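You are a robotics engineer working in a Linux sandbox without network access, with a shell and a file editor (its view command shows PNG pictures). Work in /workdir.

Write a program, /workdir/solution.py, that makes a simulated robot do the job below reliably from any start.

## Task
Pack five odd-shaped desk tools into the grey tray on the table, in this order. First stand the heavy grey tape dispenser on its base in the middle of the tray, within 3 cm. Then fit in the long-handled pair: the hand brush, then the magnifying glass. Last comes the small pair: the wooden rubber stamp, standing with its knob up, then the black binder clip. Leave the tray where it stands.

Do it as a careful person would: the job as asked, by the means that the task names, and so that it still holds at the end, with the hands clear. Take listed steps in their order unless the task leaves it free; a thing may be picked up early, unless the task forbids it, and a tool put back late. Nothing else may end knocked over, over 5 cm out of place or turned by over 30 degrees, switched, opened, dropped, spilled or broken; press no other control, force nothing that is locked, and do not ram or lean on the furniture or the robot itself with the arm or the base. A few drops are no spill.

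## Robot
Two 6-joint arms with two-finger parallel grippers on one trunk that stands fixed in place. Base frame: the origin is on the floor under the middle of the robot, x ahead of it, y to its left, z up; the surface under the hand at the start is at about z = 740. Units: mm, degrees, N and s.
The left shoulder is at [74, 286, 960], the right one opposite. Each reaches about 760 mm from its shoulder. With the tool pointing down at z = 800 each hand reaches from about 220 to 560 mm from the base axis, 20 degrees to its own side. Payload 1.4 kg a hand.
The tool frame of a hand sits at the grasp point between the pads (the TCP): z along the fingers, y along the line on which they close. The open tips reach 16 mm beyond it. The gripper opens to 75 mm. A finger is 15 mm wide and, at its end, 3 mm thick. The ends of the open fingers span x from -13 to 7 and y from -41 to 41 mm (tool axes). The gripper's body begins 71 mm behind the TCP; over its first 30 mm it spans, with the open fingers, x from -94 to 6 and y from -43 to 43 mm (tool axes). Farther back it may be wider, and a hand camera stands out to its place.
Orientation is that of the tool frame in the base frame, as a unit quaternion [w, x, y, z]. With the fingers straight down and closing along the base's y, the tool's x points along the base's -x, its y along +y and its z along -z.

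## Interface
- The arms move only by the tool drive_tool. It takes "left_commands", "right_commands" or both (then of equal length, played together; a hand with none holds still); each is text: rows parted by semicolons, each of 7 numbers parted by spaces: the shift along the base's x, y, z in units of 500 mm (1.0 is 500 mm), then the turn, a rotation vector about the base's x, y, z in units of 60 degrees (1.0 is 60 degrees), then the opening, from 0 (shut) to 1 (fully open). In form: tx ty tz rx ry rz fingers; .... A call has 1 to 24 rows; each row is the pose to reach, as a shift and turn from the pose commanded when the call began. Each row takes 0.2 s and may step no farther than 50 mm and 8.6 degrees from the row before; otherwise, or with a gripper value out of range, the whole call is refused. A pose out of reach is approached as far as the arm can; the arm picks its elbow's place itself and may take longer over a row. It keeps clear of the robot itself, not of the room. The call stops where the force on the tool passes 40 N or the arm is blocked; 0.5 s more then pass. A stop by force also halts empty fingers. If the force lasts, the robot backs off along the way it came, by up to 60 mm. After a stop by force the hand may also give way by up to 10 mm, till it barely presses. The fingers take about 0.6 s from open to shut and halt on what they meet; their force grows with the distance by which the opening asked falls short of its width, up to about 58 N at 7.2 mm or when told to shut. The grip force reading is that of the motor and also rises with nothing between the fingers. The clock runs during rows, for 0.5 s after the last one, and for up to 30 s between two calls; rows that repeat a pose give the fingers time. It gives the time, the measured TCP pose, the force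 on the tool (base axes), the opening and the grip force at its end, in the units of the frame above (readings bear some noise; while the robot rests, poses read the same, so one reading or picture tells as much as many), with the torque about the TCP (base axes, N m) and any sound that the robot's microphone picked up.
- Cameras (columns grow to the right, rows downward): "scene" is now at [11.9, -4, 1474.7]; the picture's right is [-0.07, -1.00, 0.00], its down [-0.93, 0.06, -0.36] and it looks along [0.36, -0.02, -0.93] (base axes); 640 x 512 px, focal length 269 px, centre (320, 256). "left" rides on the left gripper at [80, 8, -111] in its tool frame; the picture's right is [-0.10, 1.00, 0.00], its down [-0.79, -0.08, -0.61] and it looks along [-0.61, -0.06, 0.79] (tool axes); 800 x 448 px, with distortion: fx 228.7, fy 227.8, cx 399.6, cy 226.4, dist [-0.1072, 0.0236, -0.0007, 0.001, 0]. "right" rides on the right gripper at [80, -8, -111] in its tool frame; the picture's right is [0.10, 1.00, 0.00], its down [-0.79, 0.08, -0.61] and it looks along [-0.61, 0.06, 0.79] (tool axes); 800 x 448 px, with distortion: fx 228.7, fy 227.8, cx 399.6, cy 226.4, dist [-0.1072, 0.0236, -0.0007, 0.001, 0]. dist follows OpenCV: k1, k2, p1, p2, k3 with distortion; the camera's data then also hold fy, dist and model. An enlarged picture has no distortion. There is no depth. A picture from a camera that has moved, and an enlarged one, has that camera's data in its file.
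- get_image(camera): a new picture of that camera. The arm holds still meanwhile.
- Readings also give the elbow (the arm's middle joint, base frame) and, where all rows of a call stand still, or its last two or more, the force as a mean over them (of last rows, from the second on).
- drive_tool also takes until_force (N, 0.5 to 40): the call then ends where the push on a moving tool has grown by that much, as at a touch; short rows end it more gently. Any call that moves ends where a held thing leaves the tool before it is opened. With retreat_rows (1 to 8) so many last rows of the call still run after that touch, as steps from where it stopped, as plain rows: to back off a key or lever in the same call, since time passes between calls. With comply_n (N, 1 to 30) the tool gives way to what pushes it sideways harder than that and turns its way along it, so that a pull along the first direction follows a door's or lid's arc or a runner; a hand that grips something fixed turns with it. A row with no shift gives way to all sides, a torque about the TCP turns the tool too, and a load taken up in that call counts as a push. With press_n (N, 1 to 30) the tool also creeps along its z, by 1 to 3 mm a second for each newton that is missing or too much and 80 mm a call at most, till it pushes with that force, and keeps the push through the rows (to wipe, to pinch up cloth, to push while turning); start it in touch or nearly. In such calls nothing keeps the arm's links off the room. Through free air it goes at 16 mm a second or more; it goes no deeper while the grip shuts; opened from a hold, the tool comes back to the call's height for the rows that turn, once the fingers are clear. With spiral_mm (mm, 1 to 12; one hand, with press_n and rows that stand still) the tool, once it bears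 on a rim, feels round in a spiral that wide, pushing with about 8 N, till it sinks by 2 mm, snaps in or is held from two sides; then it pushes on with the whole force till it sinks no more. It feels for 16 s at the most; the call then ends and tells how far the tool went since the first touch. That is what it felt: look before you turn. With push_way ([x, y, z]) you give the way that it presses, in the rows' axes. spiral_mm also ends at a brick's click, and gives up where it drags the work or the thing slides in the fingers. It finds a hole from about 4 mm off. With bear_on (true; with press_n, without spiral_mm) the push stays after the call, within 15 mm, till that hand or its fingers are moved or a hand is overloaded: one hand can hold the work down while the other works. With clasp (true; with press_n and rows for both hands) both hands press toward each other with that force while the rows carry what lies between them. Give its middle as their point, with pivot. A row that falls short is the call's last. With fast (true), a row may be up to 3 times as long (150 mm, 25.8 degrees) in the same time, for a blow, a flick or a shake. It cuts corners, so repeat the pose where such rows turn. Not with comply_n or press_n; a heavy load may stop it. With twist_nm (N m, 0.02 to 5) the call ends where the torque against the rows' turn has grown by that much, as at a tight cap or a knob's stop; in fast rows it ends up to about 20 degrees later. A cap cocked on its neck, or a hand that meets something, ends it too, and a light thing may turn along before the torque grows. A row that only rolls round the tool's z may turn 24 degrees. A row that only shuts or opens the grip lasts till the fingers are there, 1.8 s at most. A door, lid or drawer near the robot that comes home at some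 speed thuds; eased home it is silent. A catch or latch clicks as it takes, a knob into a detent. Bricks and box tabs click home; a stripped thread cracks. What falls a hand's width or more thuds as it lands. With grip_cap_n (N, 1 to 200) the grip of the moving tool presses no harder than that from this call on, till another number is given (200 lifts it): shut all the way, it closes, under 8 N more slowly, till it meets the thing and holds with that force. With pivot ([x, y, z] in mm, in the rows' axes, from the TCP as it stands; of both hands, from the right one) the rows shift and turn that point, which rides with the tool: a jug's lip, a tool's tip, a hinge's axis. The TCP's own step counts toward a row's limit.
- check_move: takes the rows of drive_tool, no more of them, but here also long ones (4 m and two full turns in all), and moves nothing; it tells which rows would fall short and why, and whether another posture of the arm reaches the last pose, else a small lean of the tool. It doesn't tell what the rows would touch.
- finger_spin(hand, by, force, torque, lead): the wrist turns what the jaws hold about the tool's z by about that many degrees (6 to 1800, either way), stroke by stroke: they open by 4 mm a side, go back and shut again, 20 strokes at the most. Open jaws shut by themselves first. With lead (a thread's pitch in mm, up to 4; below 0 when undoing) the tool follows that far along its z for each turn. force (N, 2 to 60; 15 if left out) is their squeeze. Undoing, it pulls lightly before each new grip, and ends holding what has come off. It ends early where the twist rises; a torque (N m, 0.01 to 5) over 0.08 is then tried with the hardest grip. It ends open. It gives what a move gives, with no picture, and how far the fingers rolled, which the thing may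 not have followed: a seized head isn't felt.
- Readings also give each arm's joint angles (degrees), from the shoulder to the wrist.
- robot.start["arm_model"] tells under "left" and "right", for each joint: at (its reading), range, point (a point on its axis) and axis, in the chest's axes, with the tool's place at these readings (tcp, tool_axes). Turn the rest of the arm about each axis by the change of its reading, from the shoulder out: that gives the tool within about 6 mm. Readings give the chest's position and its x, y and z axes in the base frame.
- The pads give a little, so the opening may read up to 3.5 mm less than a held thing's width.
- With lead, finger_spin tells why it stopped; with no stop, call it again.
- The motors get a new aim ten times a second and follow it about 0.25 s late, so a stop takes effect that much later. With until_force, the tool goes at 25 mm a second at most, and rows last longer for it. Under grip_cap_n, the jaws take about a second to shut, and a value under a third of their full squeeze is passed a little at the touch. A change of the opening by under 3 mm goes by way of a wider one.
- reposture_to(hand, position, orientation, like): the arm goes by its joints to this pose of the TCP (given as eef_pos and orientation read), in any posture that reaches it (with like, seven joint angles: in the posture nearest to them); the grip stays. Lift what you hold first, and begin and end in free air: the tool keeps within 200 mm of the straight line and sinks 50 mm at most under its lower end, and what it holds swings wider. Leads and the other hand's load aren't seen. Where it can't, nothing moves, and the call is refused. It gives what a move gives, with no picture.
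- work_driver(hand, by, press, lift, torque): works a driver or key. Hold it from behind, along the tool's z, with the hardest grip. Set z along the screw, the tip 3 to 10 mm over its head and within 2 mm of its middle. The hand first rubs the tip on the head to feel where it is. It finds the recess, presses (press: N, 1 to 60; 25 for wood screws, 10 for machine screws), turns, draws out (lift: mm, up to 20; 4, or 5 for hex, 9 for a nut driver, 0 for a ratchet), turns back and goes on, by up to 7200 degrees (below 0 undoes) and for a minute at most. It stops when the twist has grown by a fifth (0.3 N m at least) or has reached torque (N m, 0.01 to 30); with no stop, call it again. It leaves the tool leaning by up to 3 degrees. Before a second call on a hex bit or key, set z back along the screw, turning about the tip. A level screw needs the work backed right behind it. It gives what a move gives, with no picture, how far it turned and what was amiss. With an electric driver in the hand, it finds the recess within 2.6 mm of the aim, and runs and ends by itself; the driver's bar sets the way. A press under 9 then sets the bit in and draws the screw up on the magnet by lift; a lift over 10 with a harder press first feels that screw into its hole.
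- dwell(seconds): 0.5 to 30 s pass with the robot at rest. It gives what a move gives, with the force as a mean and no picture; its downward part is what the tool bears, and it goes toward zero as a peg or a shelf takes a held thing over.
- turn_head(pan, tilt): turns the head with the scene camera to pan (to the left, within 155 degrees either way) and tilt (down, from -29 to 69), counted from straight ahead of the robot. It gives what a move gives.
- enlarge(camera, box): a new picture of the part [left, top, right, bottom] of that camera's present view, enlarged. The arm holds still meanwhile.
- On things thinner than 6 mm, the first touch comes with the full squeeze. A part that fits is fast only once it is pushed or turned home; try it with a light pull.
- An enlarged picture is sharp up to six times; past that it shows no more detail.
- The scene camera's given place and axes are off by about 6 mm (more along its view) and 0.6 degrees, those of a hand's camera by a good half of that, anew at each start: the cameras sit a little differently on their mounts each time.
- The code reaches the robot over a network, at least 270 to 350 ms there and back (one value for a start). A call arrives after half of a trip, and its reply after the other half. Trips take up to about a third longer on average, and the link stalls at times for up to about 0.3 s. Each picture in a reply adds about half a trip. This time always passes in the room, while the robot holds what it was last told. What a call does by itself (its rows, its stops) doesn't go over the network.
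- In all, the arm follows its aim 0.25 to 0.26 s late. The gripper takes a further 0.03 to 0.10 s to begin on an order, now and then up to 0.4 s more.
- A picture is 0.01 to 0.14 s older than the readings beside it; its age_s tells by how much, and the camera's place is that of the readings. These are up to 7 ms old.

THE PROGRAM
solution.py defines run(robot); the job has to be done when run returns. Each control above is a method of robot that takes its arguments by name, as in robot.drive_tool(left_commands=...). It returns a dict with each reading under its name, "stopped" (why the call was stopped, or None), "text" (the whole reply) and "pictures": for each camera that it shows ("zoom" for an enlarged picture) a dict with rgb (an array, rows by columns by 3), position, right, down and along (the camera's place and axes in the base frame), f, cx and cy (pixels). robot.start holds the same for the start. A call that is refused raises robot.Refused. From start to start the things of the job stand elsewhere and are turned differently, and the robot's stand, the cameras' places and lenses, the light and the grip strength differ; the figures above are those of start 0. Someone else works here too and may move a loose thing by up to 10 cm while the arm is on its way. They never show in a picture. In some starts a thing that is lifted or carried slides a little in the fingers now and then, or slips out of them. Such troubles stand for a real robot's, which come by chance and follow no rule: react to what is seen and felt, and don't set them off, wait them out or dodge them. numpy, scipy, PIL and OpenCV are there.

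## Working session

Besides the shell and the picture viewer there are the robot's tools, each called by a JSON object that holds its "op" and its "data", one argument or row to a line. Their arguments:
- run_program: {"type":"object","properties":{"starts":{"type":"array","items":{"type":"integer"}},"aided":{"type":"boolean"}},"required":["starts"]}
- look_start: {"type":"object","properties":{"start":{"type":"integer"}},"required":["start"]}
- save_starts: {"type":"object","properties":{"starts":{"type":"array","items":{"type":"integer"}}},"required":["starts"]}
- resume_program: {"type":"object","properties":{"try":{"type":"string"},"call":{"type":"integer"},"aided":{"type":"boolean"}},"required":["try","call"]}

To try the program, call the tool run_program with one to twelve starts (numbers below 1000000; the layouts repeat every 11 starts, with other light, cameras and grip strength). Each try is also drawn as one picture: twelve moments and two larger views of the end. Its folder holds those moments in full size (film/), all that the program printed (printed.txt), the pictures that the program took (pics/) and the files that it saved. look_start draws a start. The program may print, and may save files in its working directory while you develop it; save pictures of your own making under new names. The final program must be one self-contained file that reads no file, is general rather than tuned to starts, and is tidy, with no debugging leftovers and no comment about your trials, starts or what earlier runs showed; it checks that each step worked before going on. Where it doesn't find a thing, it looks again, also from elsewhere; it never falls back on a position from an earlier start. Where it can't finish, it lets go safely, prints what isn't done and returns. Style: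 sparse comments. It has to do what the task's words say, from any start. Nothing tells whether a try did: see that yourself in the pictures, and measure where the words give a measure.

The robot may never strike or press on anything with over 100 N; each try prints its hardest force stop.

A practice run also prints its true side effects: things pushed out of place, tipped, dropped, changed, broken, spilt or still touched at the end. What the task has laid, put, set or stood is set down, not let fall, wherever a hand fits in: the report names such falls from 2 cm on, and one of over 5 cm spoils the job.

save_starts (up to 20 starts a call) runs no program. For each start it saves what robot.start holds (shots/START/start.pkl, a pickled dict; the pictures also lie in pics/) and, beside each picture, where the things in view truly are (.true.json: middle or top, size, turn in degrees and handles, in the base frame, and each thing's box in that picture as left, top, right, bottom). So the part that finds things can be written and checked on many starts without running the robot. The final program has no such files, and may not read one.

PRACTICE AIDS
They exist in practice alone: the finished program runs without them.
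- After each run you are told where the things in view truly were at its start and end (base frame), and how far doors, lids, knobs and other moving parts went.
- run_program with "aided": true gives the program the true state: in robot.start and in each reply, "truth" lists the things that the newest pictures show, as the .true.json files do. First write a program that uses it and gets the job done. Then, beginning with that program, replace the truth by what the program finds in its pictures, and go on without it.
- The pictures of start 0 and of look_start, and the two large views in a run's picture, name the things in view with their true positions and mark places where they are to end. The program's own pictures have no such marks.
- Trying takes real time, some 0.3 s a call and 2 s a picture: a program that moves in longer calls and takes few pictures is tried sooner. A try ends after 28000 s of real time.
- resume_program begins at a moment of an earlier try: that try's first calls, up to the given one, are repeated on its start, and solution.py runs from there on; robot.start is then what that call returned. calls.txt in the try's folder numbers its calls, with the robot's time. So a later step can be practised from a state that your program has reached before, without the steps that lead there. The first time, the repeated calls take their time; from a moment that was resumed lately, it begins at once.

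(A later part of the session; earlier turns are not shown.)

{"op": "run_program", "data": {
  "starts": [67,77,78,79,80,81,82,83,84,85,86,87],
  "aided": true
}}

```text
start 67: the program ran to its end; ended at 325 s after 198 calls; force stops 0; side effects: none; picture: runs/022_start67/film.png
truly, at the start (base frame, mm): tape dispenser middle [515.0, -421.0, 776.0], turned -90.0 degrees; letter tray top [460.0, -33.0, 744.0], turned -90.0 degrees; hand brush middle [438.0, 124.0, 779.0], turned 0.0 degrees; magnifying glass middle [457.0, 347.0, 749.0], turned -31.0 degrees; rubber stamp middle [527.0, -297.0, 779.0], turned -60.0 degrees; binder clip middle [462.0, -203.0, 748.0], turned -143.0 degrees; letter tray middle [460.0, -33.0, 772.0], turned -90.0 degrees; left box latch middle [734.0, -163.0, 876.0], turned to 120.0 degrees (shut 0.0, open 120.0); pink notebook cover middle [704.0, 87.0, 785.0], turned to -0.0 degrees (shut 0.0, open 185.0); pink notebook middle [704.0, 89.0, 771.0], turned 4.0 degrees; storage box middle [734.0, -348.0, 822.0], turned -90.0 degrees; lilac notebook cover middle [750.0, -101.0, 778.0], turned to -0.0 degrees (shut 0.0, open 185.0)
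truly, at the end (base frame, mm): tape dispenser middle [468.0, -42.0, 780.0], turned -12.0 degrees; letter tray top [460.0, -33.0, 744.0], turned -90.0 degrees; hand brush middle [464.0, 34.0, 783.0], turned -11.0 degrees; magnifying glass middle [338.0, -55.0, 753.0], turned -75.0 degrees; rubber stamp middle [368.0, -14.0, 783.0], turned -70.0 degrees; binder clip middle [484.0, -114.0, 752.0], turned -90.0 degrees
truly, parts that move: left box latch turns from 0 (shut) to 120 (open) degrees: 120 at the start, 120 to 120 on the way, 120 at the end; pink notebook cover turns from 0 (shut) to 185 (open) degrees: -0 at the start, -0 to -0 on the way, -0 at the end; lilac notebook cover turns from 0 (shut) to 185 (open) degrees: -0 at the start, -0 to -0 on the way, -0 at the end; right box latch turns from 0 (shut) to 120 (open) degrees: 120 at the start, 120 to 120 on the way, 120 at the end; four-sticker case lid turns from 0 (shut) to 175 (open) degrees: -0 at the start, -0 to -0 on the way, -0 at the end; flowered notebook cover turns from 0 (shut) to 185 (open) degrees: -0 at the start, -0 to -0 on the way, -0 at the end; three-sticker case catch turns from 0 (shut) to 80 (open) degrees: -0 at the start, -0 to -0 on the way, -0 at the end
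All five tools are packed.

start 77: the program ran to its end; ended at 332 s after 204 calls; force stops 0; side effects: none; picture: runs/022_start77/film.png
truly, at the start (base frame, mm): tape dispenser middle [431.0, -403.0, 776.0], turned -90.0 degrees; letter tray top [410.0, -33.0, 744.0], turned -90.0 degrees; hand brush middle [388.0, 145.0, 779.0], turned 0.0 degrees; magnifying glass middle [466.0, 290.0, 749.0], turned 71.0 degrees; rubber stamp middle [338.0, -398.0, 779.0], turned -66.0 degrees; binder clip middle [327.0, -212.0, 748.0], turned 108.0 degrees; letter tray middle [410.0, -33.0, 772.0], turned -90.0 degrees; left box latch middle [684.0, -163.0, 876.0], turned to 120.0 degrees (shut 0.0, open 120.0); storage box middle [684.0, -348.0, 822.0], turned -90.0 degrees; pink notebook cover middle [654.0, 87.0, 785.0], turned to -0.0 degrees (shut 0.0, open 185.0); pink notebook middle [654.0, 89.0, 771.0], turned 4.0 degrees; lilac notebook cover middle [700.0, -101.0, 778.0], turned to -0.0 degrees (shut 0.0, open 185.0)
truly, at the end (base frame, mm): tape dispenser middle [420.0, -46.0, 780.0], turned -12.0 degrees; letter tray top [410.0, -33.0, 744.0], turned -90.0 degrees; hand brush middle [412.0, 34.0, 783.0], turned -6.0 degrees; magnifying glass middle [298.0, -58.0, 753.0], turned -69.0 degrees; rubber stamp middle [524.0, -92.0, 783.0], turned 60.0 degrees; binder clip middle [408.0, -117.0, 752.0], turned 91.0 degrees
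truly, parts that move: left box latch turns from 0 (shut) to 120 (open) degrees: 120 at the start, 120 to 120 on the way, 120 at the end; pink notebook cover turns from 0 (shut) to 185 (open) degrees: -0 at the start, -0 to -0 on the way, -0 at the end; lilac notebook cover turns from 0 (shut) to 185 (open) degrees: -0 at the start, -0 to -0 on the way, -0 at the end; right box latch turns from 0 (shut) to 120 (open) degrees: 120 at the start, 120 to 120 on the way, 120 at the end; four-sticker case lid turns from 0 (shut) to 175 (open) degrees: -0 at the start, -0 to -0 on the way, -0 at the end; flowered notebook cover turns from 0 (shut) to 185 (open) degrees: -0 at the start, -0 to -0 on the way, -0 at the end; white notebook cover turns from 0 (shut) to 185 (open) degrees: -0 at the start, -0 to -0 on the way, -0 at the end
All five tools are packed.

start 78: the program ran to its end; ended at 314 s after 199 calls; force stops 0; side effects: none; picture: runs/022_start78/film.png
truly, at the start (base frame, mm): tape dispenser middle [515.0, -421.0, 776.0], turned -90.0 degrees; letter tray top [460.0, -33.0, 744.0], turned -90.0 degrees; hand brush middle [438.0, 124.0, 779.0], turned 0.0 degrees; magnifying glass middle [457.0, 347.0, 749.0], turned -31.0 degrees; rubber stamp middle [527.0, -297.0, 779.0], turned -60.0 degrees; binder clip middle [462.0, -203.0, 748.0], turned -143.0 degrees; letter tray middle [460.0, -33.0, 772.0], turned -90.0 degrees; pink notebook cover middle [704.0, 87.0, 785.0], turned to -0.0 degrees (shut 0.0, open 185.0); pink notebook middle [704.0, 89.0, 771.0], turned 4.0 degrees
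truly, at the end (base frame, mm): tape dispenser middle [468.0, -44.0, 780.0], turned -12.0 degrees; letter tray top [460.0, -33.0, 744.0], turned -90.0 degrees; hand brush middle [460.0, 35.0, 783.0], turned -10.0 degrees; magnifying glass middle [349.0, -56.0, 753.0], turned -70.0 degrees; rubber stamp middle [585.0, -92.0, 783.0], turned -91.0 degrees; binder clip middle [484.0, -114.0, 752.0], turned -90.0 degrees
truly, parts that move: pink notebook cover turns from 0 (shut) to 185 (open) degrees: -0 at the start, -0 to -0 on the way, -0 at the end; right box latch turns from 0 (shut) to 120 (open) degrees: 120 at the start, 120 to 120 on the way, 120 at the end; left box latch turns from 0 (shut) to 120 (open) degrees: 120 at the start, 120 to 120 on the way, 120 at the end; lilac notebook cover turns from 0 (shut) to 185 (open) degrees: -0 at the start, -0 to -0 on the way, -0 at the end; four-sticker case lid turns from 0 (shut) to 175 (open) degrees: -0 at the start, -0 to -0 on the way, -0 at the end; flowered notebook cover turns from 0 (shut) to 185 (open) degrees: -0 at the start, -0 to -0 on the way, -0 at the end; three-sticker case catch turns from 0 (shut) to 80 (open) degrees: -0 at the start, -0 to -0 on the way, -0 at the end
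All five tools are packed.

start 79: the program ran to its end; ended at 326 s after 202 calls; force stops 0; side effects: none; picture: runs/022_start79/film.png
truly, at the start (base frame, mm): tape dispenser middle [419.0, -373.0, 776.0], turned -90.0 degrees; letter tray top [366.0, 13.0, 744.0], turned -89.0 degrees; hand brush middle [338.0, 195.0, 779.0], turned 0.0 degrees; magnifying glass middle [342.0, 314.0, 749.0], turned 156.0 degrees; rubber stamp middle [338.0, -274.0, 779.0], turned -144.0 degrees; binder clip middle [300.0, -180.0, 748.0], turned -49.0 degrees; letter tray middle [366.0, 13.0, 772.0], turned -89.0 degrees; left box latch middle [634.0, -113.0, 876.0], turned to 120.0 degrees (shut 0.0, open 120.0); pink notebook cover middle [604.0, 137.0, 785.0], turned to -0.0 degrees (shut 0.0, open 185.0); pink notebook middle [604.0, 139.0, 771.0], turned 4.0 degrees; storage box middle [634.0, -298.0, 822.0], turned -90.0 degrees; lilac notebook cover middle [650.0, -51.0, 778.0], turned to -0.0 degrees (shut 0.0, open 185.0); lilac notebook middle [652.0, -50.0, 764.0], turned -111.0 degrees
truly, at the end (base frame, mm): tape dispenser middle [376.0, 0.0, 780.0], turned -11.0 degrees; letter tray top [366.0, 13.0, 744.0], turned -89.0 degrees; hand brush middle [368.0, 81.0, 783.0], turned -5.0 degrees; magnifying glass middle [310.0, -62.0, 753.0], turned 171.0 degrees; rubber stamp middle [487.0, -6.0, 783.0], turned -104.0 degrees; binder clip middle [254.0, 36.0, 752.0], turned -16.0 degrees; right box latch middle [634.0, -483.0, 876.0], turned to 120.0 degrees (shut 0.0, open 120.0)
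truly, parts that move: left box latch turns from 0 (shut) to 120 (open) degrees: 120 at the start, 120 to 120 on the way, 120 at the end; pink notebook cover turns from 0 (shut) to 185 (open) degrees: -0 at the start, -0 to -0 on the way, -0 at the end; lilac notebook cover turns from 0 (shut) to 185 (open) degrees: -0 at the start, -0 to -0 on the way, -0 at the end; right box latch turns from 0 (shut) to 120 (open) degrees: 120 at the start, 120 to 120 on the way, 120 at the end; four-sticker case lid turns from 0 (shut) to 175 (open) degrees: -0 at the start, -0 to -0 on the way, -0 at the end; flowered notebook cover turns from 0 (shut) to 185 (open) degrees: -0 at the start, -0 to -0 on the way, -0 at the end
All five tools are packed.

start 80: the program ran to its end; ended at 327 s after 205 calls; force stops 0; side effects: none; picture: runs/022_start80/film.png
truly, at the start (base frame, mm): tape dispenser middle [442.0, -325.0, 776.0], turned -90.0 degrees; letter tray top [410.0, 17.0, 744.0], turned -90.0 degrees; hand brush middle [388.0, 195.0, 779.0], turned 0.0 degrees; magnifying glass middle [406.0, 420.0, 749.0], turned 19.0 degrees; rubber stamp middle [324.0, -313.0, 779.0], turned -130.0 degrees; binder clip middle [417.0, -166.0, 748.0], turned -127.0 degrees; letter tray middle [410.0, 17.0, 772.0], turned -90.0 degrees; pink notebook cover middle [654.0, 137.0, 785.0], turned to -0.0 degrees (shut 0.0, open 185.0); pink notebook middle [654.0, 139.0, 771.0], turned 4.0 degrees; left box latch middle [684.0, -113.0, 876.0], turned to 120.0 degrees (shut 0.0, open 120.0); lilac notebook cover middle [700.0, -51.0, 778.0], turned to -0.0 degrees (shut 0.0, open 185.0); right box latch middle [684.0, -483.0, 876.0], turned to 120.0 degrees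 (shut 0.0, open 120.0); lilac notebook middle [702.0, -50.0, 764.0], turned -111.0 degrees
truly, at the end (base frame, mm): tape dispenser middle [421.0, 9.0, 780.0], turned -12.0 degrees; letter tray top [410.0, 17.0, 744.0], turned -90.0 degrees; hand brush middle [415.0, 85.0, 783.0], turned -5.0 degrees; magnifying glass middle [293.0, -3.0, 753.0], turned -70.0 degrees; rubber stamp middle [520.0, -47.0, 783.0], turned -121.0 degrees; binder clip middle [388.0, -63.0, 752.0], turned 0.0 degrees
truly, parts that move: pink notebook cover turns from 0 (shut) to 185 (open) degrees: -0 at the start, -0 to -0 on the way, -0 at the end; left box latch turns from 0 (shut) to 120 (open) degrees: 120 at the start, 120 to 120 on the way, 120 at the end; lilac notebook cover turns from 0 (shut) to 185 (open) degrees: -0 at the start, -0 to -0 on the way, -0 at the end; right box latch turns from 0 (shut) to 120 (open) degrees: 120 at the start, 120 to 120 on the way, 120 at the end; four-sticker case lid turns from 0 (shut) to 175 (open) degrees: -0 at the start, -0 to -0 on the way, -0 at the end; flowered notebook cover turns from 0 (shut) to 185 (open) degrees: -0 at the start, -0 to -0 on the way, -0 at the end; white notebook cover turns from 0 (shut) to 185 (open) degrees: -0 at the start, -0 to -0 on the way, -0 at the end; three-sticker case catch turns from 0 (shut) to 80 (open) degrees: -0 at the start, -0 to -0 on the way, -0 at the end
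All five tools are packed.

start 81: the program ran to its end; ended at 334 s after 204 calls; force stops 0; side effects: none; picture: runs/022_start81/film.png
truly, at the start (base frame, mm): tape dispenser middle [516.0, -362.0, 776.0], turned -90.0 degrees; letter tray top [410.0, 17.0, 744.0], turned -90.0 degrees; hand brush middle [388.0, 195.0, 779.0], turned 0.0 degrees; magnifying glass middle [466.0, 372.0, 749.0], turned 153.0 degrees; rubber stamp middle [348.0, -391.0, 779.0], turned 38.0 degrees; binder clip middle [400.0, -166.0, 748.0], turned 112.0 degrees; letter tray middle [410.0, 17.0, 772.0], turned -90.0 degrees; pink notebook cover middle [654.0, 137.0, 785.0], turned to -0.0 degrees (shut 0.0, open 185.0); pink notebook middle [654.0, 139.0, 771.0], turned 4.0 degrees; left box latch middle [684.0, -113.0, 876.0], turned to 120.0 degrees (shut 0.0, open 120.0); storage box middle [684.0, -298.0, 822.0], turned -90.0 degrees; lilac notebook cover middle [700.0, -51.0, 778.0], turned to -0.0 degrees (shut 0.0, open 185.0)
truly, at the end (base frame, mm): tape dispenser middle [422.0, 7.0, 780.0], turned -12.0 degrees; letter tray top [410.0, 17.0, 744.0], turned -90.0 degrees; hand brush middle [415.0, 86.0, 783.0], turned 0.0 degrees; magnifying glass middle [359.0, -55.0, 753.0], turned 175.0 degrees; rubber stamp middle [299.0, 24.0, 783.0], turned -180.0 degrees; binder clip middle [528.0, -52.0, 752.0], turned 150.0 degrees
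truly, parts that move: pink notebook cover turns from 0 (shut) to 185 (open) degrees: -0 at the start, -0 to -0 on the way, -0 at the end; left box latch turns from 0 (shut) to 120 (open) degrees: 120 at the start, 120 to 120 on the way, 120 at the end; lilac notebook cover turns from 0 (shut) to 185 (open) degrees: -0 at the start, -0 to -0 on the way, -0 at the end; right box latch turns from 0 (shut) to 120 (open) degrees: 120 at the start, 120 to 120 on the way, 120 at the end; four-sticker case lid turns from 0 (shut) to 175 (open) degrees: -0 at the start, -0 to -0 on the way, -0 at the end; flowered notebook cover turns from 0 (shut) to 185 (open) degrees: -0 at the start, -0 to -0 on the way, -0 at the end; three-sticker case catch turns from 0 (shut) to 80 (open) degrees: -0 at the start, -0 to -0 on the way, -0 at the end
All five tools are packed.

start 82: the program ran to its end; ended at 332 s after 206 calls; force stops 0; side effects: none; picture: runs/022_start82/film.png
truly, at the start (base frame, mm): tape dispenser middle [469.0, -364.0, 776.0], turned -90.0 degrees; letter tray top [360.0, 17.0, 744.0], turned -90.0 degrees; hand brush middle [339.0, 178.0, 779.0], turned -1.0 degrees; magnifying glass middle [368.0, 429.0, 749.0], turned 3.0 degrees; rubber stamp middle [311.0, -333.0, 779.0], turned -154.0 degrees; binder clip middle [386.0, -212.0, 748.0], turned -11.0 degrees; letter tray middle [360.0, 17.0, 772.0], turned -90.0 degrees; left box latch middle [634.0, -113.0, 876.0], turned to 120.0 degrees (shut 0.0, open 120.0); pink notebook cover middle [604.0, 137.0, 785.0], turned to -0.0 degrees (shut 0.0, open 185.0); pink notebook middle [604.0, 139.0, 771.0], turned 4.0 degrees; lilac notebook cover middle [650.0, -51.0,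 778.0], turned to -0.0 degrees (shut 0.0, open 185.0); storage box middle [634.0, -298.0, 822.0], turned -90.0 degrees; lilac notebook middle [652.0, -50.0, 764.0], turned -111.0 degrees
truly, at the end (base frame, mm): tape dispenser middle [373.0, 5.0, 780.0], turned -13.0 degrees; letter tray top [360.0, 17.0, 744.0], turned -90.0 degrees; hand brush middle [363.0, 86.0, 783.0], turned -5.0 degrees; magnifying glass middle [241.0, -10.0, 753.0], turned -71.0 degrees; rubber stamp middle [479.0, -45.0, 783.0], turned -120.0 degrees; binder clip middle [342.0, -63.0, 752.0], turned 0.0 degrees; right box latch middle [634.0, -483.0, 876.0], turned to 120.0 degrees (shut 0.0, open 120.0)
truly, parts that move: left box latch turns from 0 (shut) to 120 (open) degrees: 120 at the start, 120 to 120 on the way, 120 at the end; pink notebook cover turns from 0 (shut) to 185 (open) degrees: -0 at the start, -0 to -0 on the way, -0 at the end; lilac notebook cover turns from 0 (shut) to 185 (open) degrees: -0 at the start, -0 to -0 on the way, -0 at the end; right box latch turns from 0 (shut) to 120 (open) degrees: 120 at the start, 120 to 120 on the way, 120 at the end; four-sticker case lid turns from 0 (shut) to 175 (open) degrees: -0 at the start, -0 to -0 on the way, -0 at the end; flowered notebook cover turns from 0 (shut) to 185 (open) degrees: -0 at the start, -0 to -0 on the way, -0 at the end; white notebook cover turns from 0 (shut) to 185 (open) degrees: -0 at the start, -0 to -0 on the way, -0 at the end; three-sticker case catch turns from 0 (shut) to 80 (open) degrees: -0 at the start, -0 to -0 on the way, -0 at the end
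the tape dispenser isn't where it was
All five tools are packed.

start 83: the program ran to its end; ended at 498 s after 309 calls; force stops 0; side effects: none; picture: runs/022_start83/film.png
truly, at the start (base frame, mm): tape dispenser middle [507.0, -272.0, 776.0], turned -90.0 degrees; letter tray top [410.0, 17.0, 744.0], turned -90.0 degrees; hand brush middle [389.0, 197.0, 779.0], turned 9.0 degrees; magnifying glass middle [561.0, 343.0, 749.0], turned -163.0 degrees; rubber stamp middle [356.0, -340.0, 779.0], turned 36.0 degrees; binder clip middle [452.0, -154.0, 748.0], turned 49.0 degrees; letter tray middle [410.0, 17.0, 772.0], turned -90.0 degrees; pink notebook cover middle [654.0, 137.0, 785.0], turned to -0.0 degrees (shut 0.0, open 185.0); pink notebook middle [654.0, 139.0, 771.0], turned 4.0 degrees; left box latch middle [684.0, -113.0, 876.0], turned to 120.0 degrees (shut 0.0, open 120.0); right box latch middle [684.0, -483.0, 876.0], turned to 120.0 degrees (shut 0.0, open 120.0); lilac notebook cover middle [700.0, -51.0, 778.0], turned to -0.0 degrees (shut 0.0, open 185.0); lilac notebook middle [702.0, -50.0, 764.0], turned -111.0 degrees
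truly, at the end (base frame, mm): tape dispenser middle [418.0, 2.0, 780.0], turned 140.0 degrees; letter tray top [410.0, 17.0, 744.0], turned -90.0 degrees; hand brush middle [422.0, 88.0, 783.0], turned -10.0 degrees; magnifying glass middle [354.0, -45.0, 753.0], turned 155.0 degrees; rubber stamp middle [527.0, -44.0, 783.0], turned 60.0 degrees; binder clip middle [283.0, 63.0, 752.0], turned 29.0 degrees
truly, parts that move: pink notebook cover turns from 0 (shut) to 185 (open) degrees: -0 at the start, -0 to -0 on the way, -0 at the end; left box latch turns from 0 (shut) to 120 (open) degrees: 120 at the start, 120 to 120 on the way, 120 at the end; right box latch turns from 0 (shut) to 120 (open) degrees: 120 at the start, 120 to 120 on the way, 120 at the end; lilac notebook cover turns from 0 (shut) to 185 (open) degrees: -0 at the start, -0 to -0 on the way, -0 at the end; four-sticker case lid turns from 0 (shut) to 175 (open) degrees: -0 at the start, -0 to -0 on the way, -0 at the end; white notebook cover turns from 0 (shut) to 185 (open) degrees: -0 at the start, -0 to -0 on the way, -0 at the end; flowered notebook cover turns from 0 (shut) to 185 (open) degrees: -0 at the start, -0 to -0 on the way, -0 at the end; three-sticker case catch turns from 0 (shut) to 80 (open) degrees: -0 at the start, -0 to -0 on the way, -0 at the end
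the fingers don't get down round the magnifying glass
no place was found for the rubber stamp as it is held
the binder clip isn't where it was
All five tools are packed.

start 84: the program ran to its end; ended at 350 s after 216 calls; force stops 0; side effects: none; picture: runs/022_start84/film.png
truly, at the start (base frame, mm): tape dispenser middle [506.0, -257.0, 776.0], turned -90.0 degrees; letter tray top [460.0, -33.0, 744.0], turned -90.0 degrees; hand brush middle [438.0, 145.0, 779.0], turned 0.0 degrees; magnifying glass middle [576.0, 317.0, 749.0], turned 121.0 degrees; rubber stamp middle [444.0, -385.0, 779.0], turned 106.0 degrees; binder clip middle [427.0, -224.0, 748.0], turned -123.0 degrees; letter tray middle [460.0, -33.0, 772.0], turned -90.0 degrees
truly, at the end (base frame, mm): tape dispenser middle [470.0, -45.0, 780.0], turned -12.0 degrees; letter tray top [460.0, -33.0, 744.0], turned -90.0 degrees; hand brush middle [466.0, 34.0, 783.0], turned -6.0 degrees; magnifying glass middle [405.0, -107.0, 753.0], turned 170.0 degrees; rubber stamp middle [549.0, -116.0, 783.0], turned 167.0 degrees; binder clip middle [348.0, -23.0, 752.0], turned -105.0 degrees
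truly, parts that move: left box latch turns from 0 (shut) to 120 (open) degrees: 120 at the start, 120 to 120 on the way, 120 at the end; lilac notebook cover turns from 0 (shut) to 185 (open) degrees: -0 at the start, -0 to -0 on the way, -0 at the end; right box latch turns from 0 (shut) to 120 (open) degrees: 120 at the start, 120 to 120 on the way, 120 at the end; pink notebook cover turns from 0 (shut) to 185 (open) degrees: -0 at the start, -0 to -0 on the way, -0 at the end; four-sticker case lid turns from 0 (shut) to 175 (open) degrees: -0 at the start, -0 to -0 on the way, -0 at the end; flowered notebook cover turns from 0 (shut) to 185 (open) degrees: -0 at the start, -0 to -0 on the way, -0 at the end; white notebook cover turns from 0 (shut) to 185 (open) degrees: -0 at the start, -0 to -0 on the way, -0 at the end; three-sticker case catch turns from 0 (shut) to 80 (open) degrees: -0 at the start, -0 to -0 on the way, -0 at the end
the tape dispenser isn't where it was
All five tools are packed.

start 85: the program ran to its end; ended at 351 s after 219 calls; force stops 0; side effects: none; picture: runs/022_start85/film.png
truly, at the start (base frame, mm): tape dispenser middle [441.0, -243.0, 776.0], turned -90.0 degrees; letter tray top [410.0, 17.0, 744.0], turned -90.0 degrees; hand brush middle [390.0, 197.0, 779.0], turned -3.0 degrees; magnifying glass middle [451.0, 363.0, 749.0], turned 24.0 degrees; rubber stamp middle [355.0, -185.0, 779.0], turned 84.0 degrees; binder clip middle [332.0, -276.0, 748.0], turned -2.0 degrees; letter tray middle [410.0, 17.0, 772.0], turned -90.0 degrees; pink notebook cover middle [654.0, 137.0, 785.0], turned to -0.0 degrees (shut 0.0, open 185.0); pink notebook middle [654.0, 139.0, 771.0], turned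 4.0 degrees; left box latch middle [684.0, -113.0, 876.0], turned to 120.0 degrees (shut 0.0, open 120.0); right box latch middle [684.0, -483.0, 876.0], turned to 120.0 degrees (shut 0.0, open 120.0)
truly, at the end (base frame, mm): tape dispenser middle [419.0, 7.0, 780.0], turned -12.0 degrees; letter tray top [410.0, 17.0, 744.0], turned -90.0 degrees; hand brush middle [411.0, 85.0, 783.0], turned -6.0 degrees; magnifying glass middle [295.0, -6.0, 753.0], turned -70.0 degrees; rubber stamp middle [517.0, -48.0, 783.0], turned 62.0 degrees; binder clip middle [387.0, -62.0, 752.0], turned -1.0 degrees
truly, parts that move: pink notebook cover turns from 0 (shut) to 185 (open) degrees: -0 at the start, -0 to -0 on the way, -0 at the end; left box latch turns from 0 (shut) to 120 (open) degrees: 120 at the start, 120 to 120 on the way, 120 at the end; right box latch turns from 0 (shut) to 120 (open) degrees: 120 at the start, 120 to 120 on the way, 120 at the end; lilac notebook cover turns from 0 (shut) to 185 (open) degrees: -0 at the start, -0 to -0 on the way, -0 at the end; four-sticker case lid turns from 0 (shut) to 175 (open) degrees: -0 at the start, -0 to -0 on the way, -0 at the end; flowered notebook cover turns from 0 (shut) to 185 (open) degrees: -0 at the start, -0 to -0 on the way, -0 at the end; three-sticker case catch turns from 0 (shut) to 80 (open) degrees: -0 at the start, -0 to -0 on the way, -0 at the end
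the magnifying glass isn't where it was
All five tools are packed.

start 86: the program ran to its end; ended at 341 s after 214 calls; force stops 0; side effects: none; picture: runs/022_start86/film.png
truly, at the start (base frame, mm): tape dispenser middle [460.0, -322.0, 776.0], turned -90.0 degrees; letter tray top [410.0, -33.0, 744.0], turned -90.0 degrees; hand brush middle [394.0, 122.0, 779.0], turned -2.0 degrees; magnifying glass middle [344.0, 319.0, 749.0], turned -103.0 degrees; rubber stamp middle [322.0, -360.0, 779.0], turned -70.0 degrees; binder clip middle [386.0, -217.0, 748.0], turned -166.0 degrees; letter tray middle [410.0, -33.0, 772.0], turned -90.0 degrees; pink notebook cover middle [654.0, 87.0, 785.0], turned to -0.0 degrees (shut 0.0, open 185.0); pink notebook middle [654.0, 89.0, 771.0], turned 4.0 degrees
truly, at the end (base frame, mm): tape dispenser middle [422.0, -46.0, 780.0], turned -12.0 degrees; letter tray top [410.0, -33.0, 744.0], turned -90.0 degrees; hand brush middle [414.0, 30.0, 783.0], turned -11.0 degrees; magnifying glass middle [362.0, -112.0, 753.0], turned 170.0 degrees; rubber stamp middle [529.0, -94.0, 783.0], turned -104.0 degrees; binder clip middle [295.0, -13.0, 752.0], turned -15.0 degrees
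truly, parts that move: pink notebook cover turns from 0 (shut) to 185 (open) degrees: -0 at the start, -0 to -0 on the way, -0 at the end; left box latch turns from 0 (shut) to 120 (open) degrees: 120 at the start, 120 to 120 on the way, 120 at the end; right box latch turns from 0 (shut) to 120 (open) degrees: 120 at the start, 120 to 120 on the way, 120 at the end; lilac notebook cover turns from 0 (shut) to 185 (open) degrees: -0 at the start, -0 to -0 on the way, -0 at the end; four-sticker case lid turns from 0 (shut) to 175 (open) degrees: -0 at the start, -0 to -0 on the way, -0 at the end; flowered notebook cover turns from 0 (shut) to 185 (open) degrees: -0 at the start, -0 to -0 on the way, -0 at the end; three-sticker case catch turns from 0 (shut) to 80 (open) degrees: -0 at the start, -0 to -0 on the way, -0 at the end
All five tools are packed.

start 87: the program ran to its end; ended at 343 s after 218 calls; force stops 0; side effects: none; picture: runs/022_start87/film.png
truly, at the start (base frame, mm): tape dispenser middle [552.0, -267.0, 776.0], turned -90.0 degrees; letter tray top [460.0, -33.0, 744.0], turned -90.0 degrees; hand brush middle [438.0, 145.0, 779.0], turned 0.0 degrees; magnifying glass middle [554.0, 304.0, 749.0], turned 43.0 degrees; rubber stamp middle [478.0, -255.0, 779.0], turned -95.0 degrees; binder clip middle [373.0, -298.0, 748.0], turned -176.0 degrees; letter tray middle [460.0, -33.0, 772.0], turned -90.0 degrees
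truly, at the end (base frame, mm): tape dispenser middle [473.0, -44.0, 780.0], turned -12.0 degrees; letter tray top [460.0, -32.0, 744.0], turned -90.0 degrees; hand brush middle [465.0, 35.0, 783.0], turned -5.0 degrees; magnifying glass middle [355.0, -55.0, 753.0], turned -65.0 degrees; rubber stamp middle [583.0, -91.0, 783.0], turned -105.0 degrees; binder clip middle [481.0, -117.0, 752.0], turned 0.0 degrees
truly, parts that move: left box latch turns from 0 (shut) to 120 (open) degrees: 120 at the start, 120 to 120 on the way, 120 at the end; lilac notebook cover turns from 0 (shut) to 185 (open) degrees: -0 at the start, -0 to -0 on the way, -0 at the end; right box latch turns from 0 (shut) to 120 (open) degrees: 120 at the start, 120 to 120 on the way, 120 at the end; four-sticker case lid turns from 0 (shut) to 175 (open) degrees: -0 at the start, -0 to -0 on the way, -0 at the end; pink notebook cover turns from 0 (shut) to 185 (open) degrees: -0 at the start, -0 to -0 on the way, -0 at the end; flowered notebook cover turns from 0 (shut) to 185 (open) degrees: -0 at the start, -0 to -0 on the way, -0 at the end; three-sticker case catch turns from 0 (shut) to 80 (open) degrees: -0 at the start, -0 to -0 on the way, -0 at the end
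the magnifying glass isn't where it was
All five tools are packed.
```

```bash
cd /workdir; cp -r src src_v4; ls; wc -l src/*; cat lg.sh; ./lg.sh 022
```

```text
ba.py
baf.py
baf2.py
build.py
c1.py
c2.py
core.py
crate.pkl
dev_base.py
dev_tail.py
e1.py
e2.py
e3.py
e4.py
ed.py
err.pkl
errs.pkl
exp1.txt
f1.py
f2.py
f3.py
f4.py
f5.py
f6.py
f7.py
fr.pkl
g1.py
g2.py
geom_old.py
h1.py
k1.py
k2.py
k3.py
k4.py
k5.py
k6.py
k7.py
kin.py
lg.sh
mock.py
models_dev.py
mount.pkl
par.json
pics
rp.py
runs
shots
show.py
solution.py
src
src_v1
src_v2
src_v3
src_v4
st.pkl
start0
t1.py
t10.py
t11.py
t2.py
t3.py
t4.py
t5.py
t6.py
t7.py
t8.py
t9.py
top.py
truth.py
v
view_old.py
x_check.py
x_sway.py
  219 src/10_geom.py
  103 src/20_shapes.py
   68 src/25_tools.py
  276 src/30_view.py
   59 src/40_find.py
  264 src/50_arm.py
  211 src/60_world.py
  210 src/70_plan.py
  254 src/80_job.py
 1664 total
#!/bin/bash
# summary of runs
for d in runs/$1_*; do echo "== $d $(tail -1 $d/log.txt | cut -c1-60)"; grep " trouble \| STOPPED \| SOUND \| barred \| plan .*table" $d/log.txt | cut -c1-130; done
== runs/022_start67 [198 324s] end; real 583.43 cpu 82.87
== runs/022_start77 [204 331s] end; real 578.43 cpu 77.67
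== runs/022_start78 [199 313s] end; real 529.29 cpu 78.30
== runs/022_start79 [202 325s] end; real 572.54 cpu 78.15
[166 267s] barred right [ 278.2 -191.3  758.5] right hand would fall short: row 4 (row 4: the arm would meet the robot's body; sho
== runs/022_start80 [205 318s] end; real 575.91 cpu 84.06
== runs/022_start81 [204 327s] end; real 551.79 cpu 81.04
== runs/022_start82 [206 330s] end; real 574.06 cpu 80.81
[19 52s] trouble the tape dispenser isn't where it was
== runs/022_start83 [309 497s] end; real 767.17 cpu 105.18
[107 185s] trouble the fingers don't get down round the magnifying glass
[200 330s] trouble no place was found for the rubber stamp as it is held
[266 430s] trouble the binder clip isn't where it was
== runs/022_start84 [216 349s] end; real 591.88 cpu 83.73
[21 54s] trouble the tape dispenser isn't where it was
== runs/022_start85 [219 349s] end; real 571.35 cpu 82.43
[97 165s] trouble the magnifying glass isn't where it was
== runs/022_start86 [214 340s] end; real 573.11 cpu 86.46
[174 277s] barred right [276.5 -21.6 762.1] right hand would fall short: row 4 (row 4: the arm would meet the robot's body; short 
[176 277s] barred right [276.5 -28.8 762.1] right hand would fall short: row 4 (row 4: the arm would meet the robot's body; short 
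== runs/022_start87 [218 342s] end; real 583.57 cpu 79.77
[96 159s] trouble the magnifying glass isn't where it was
```

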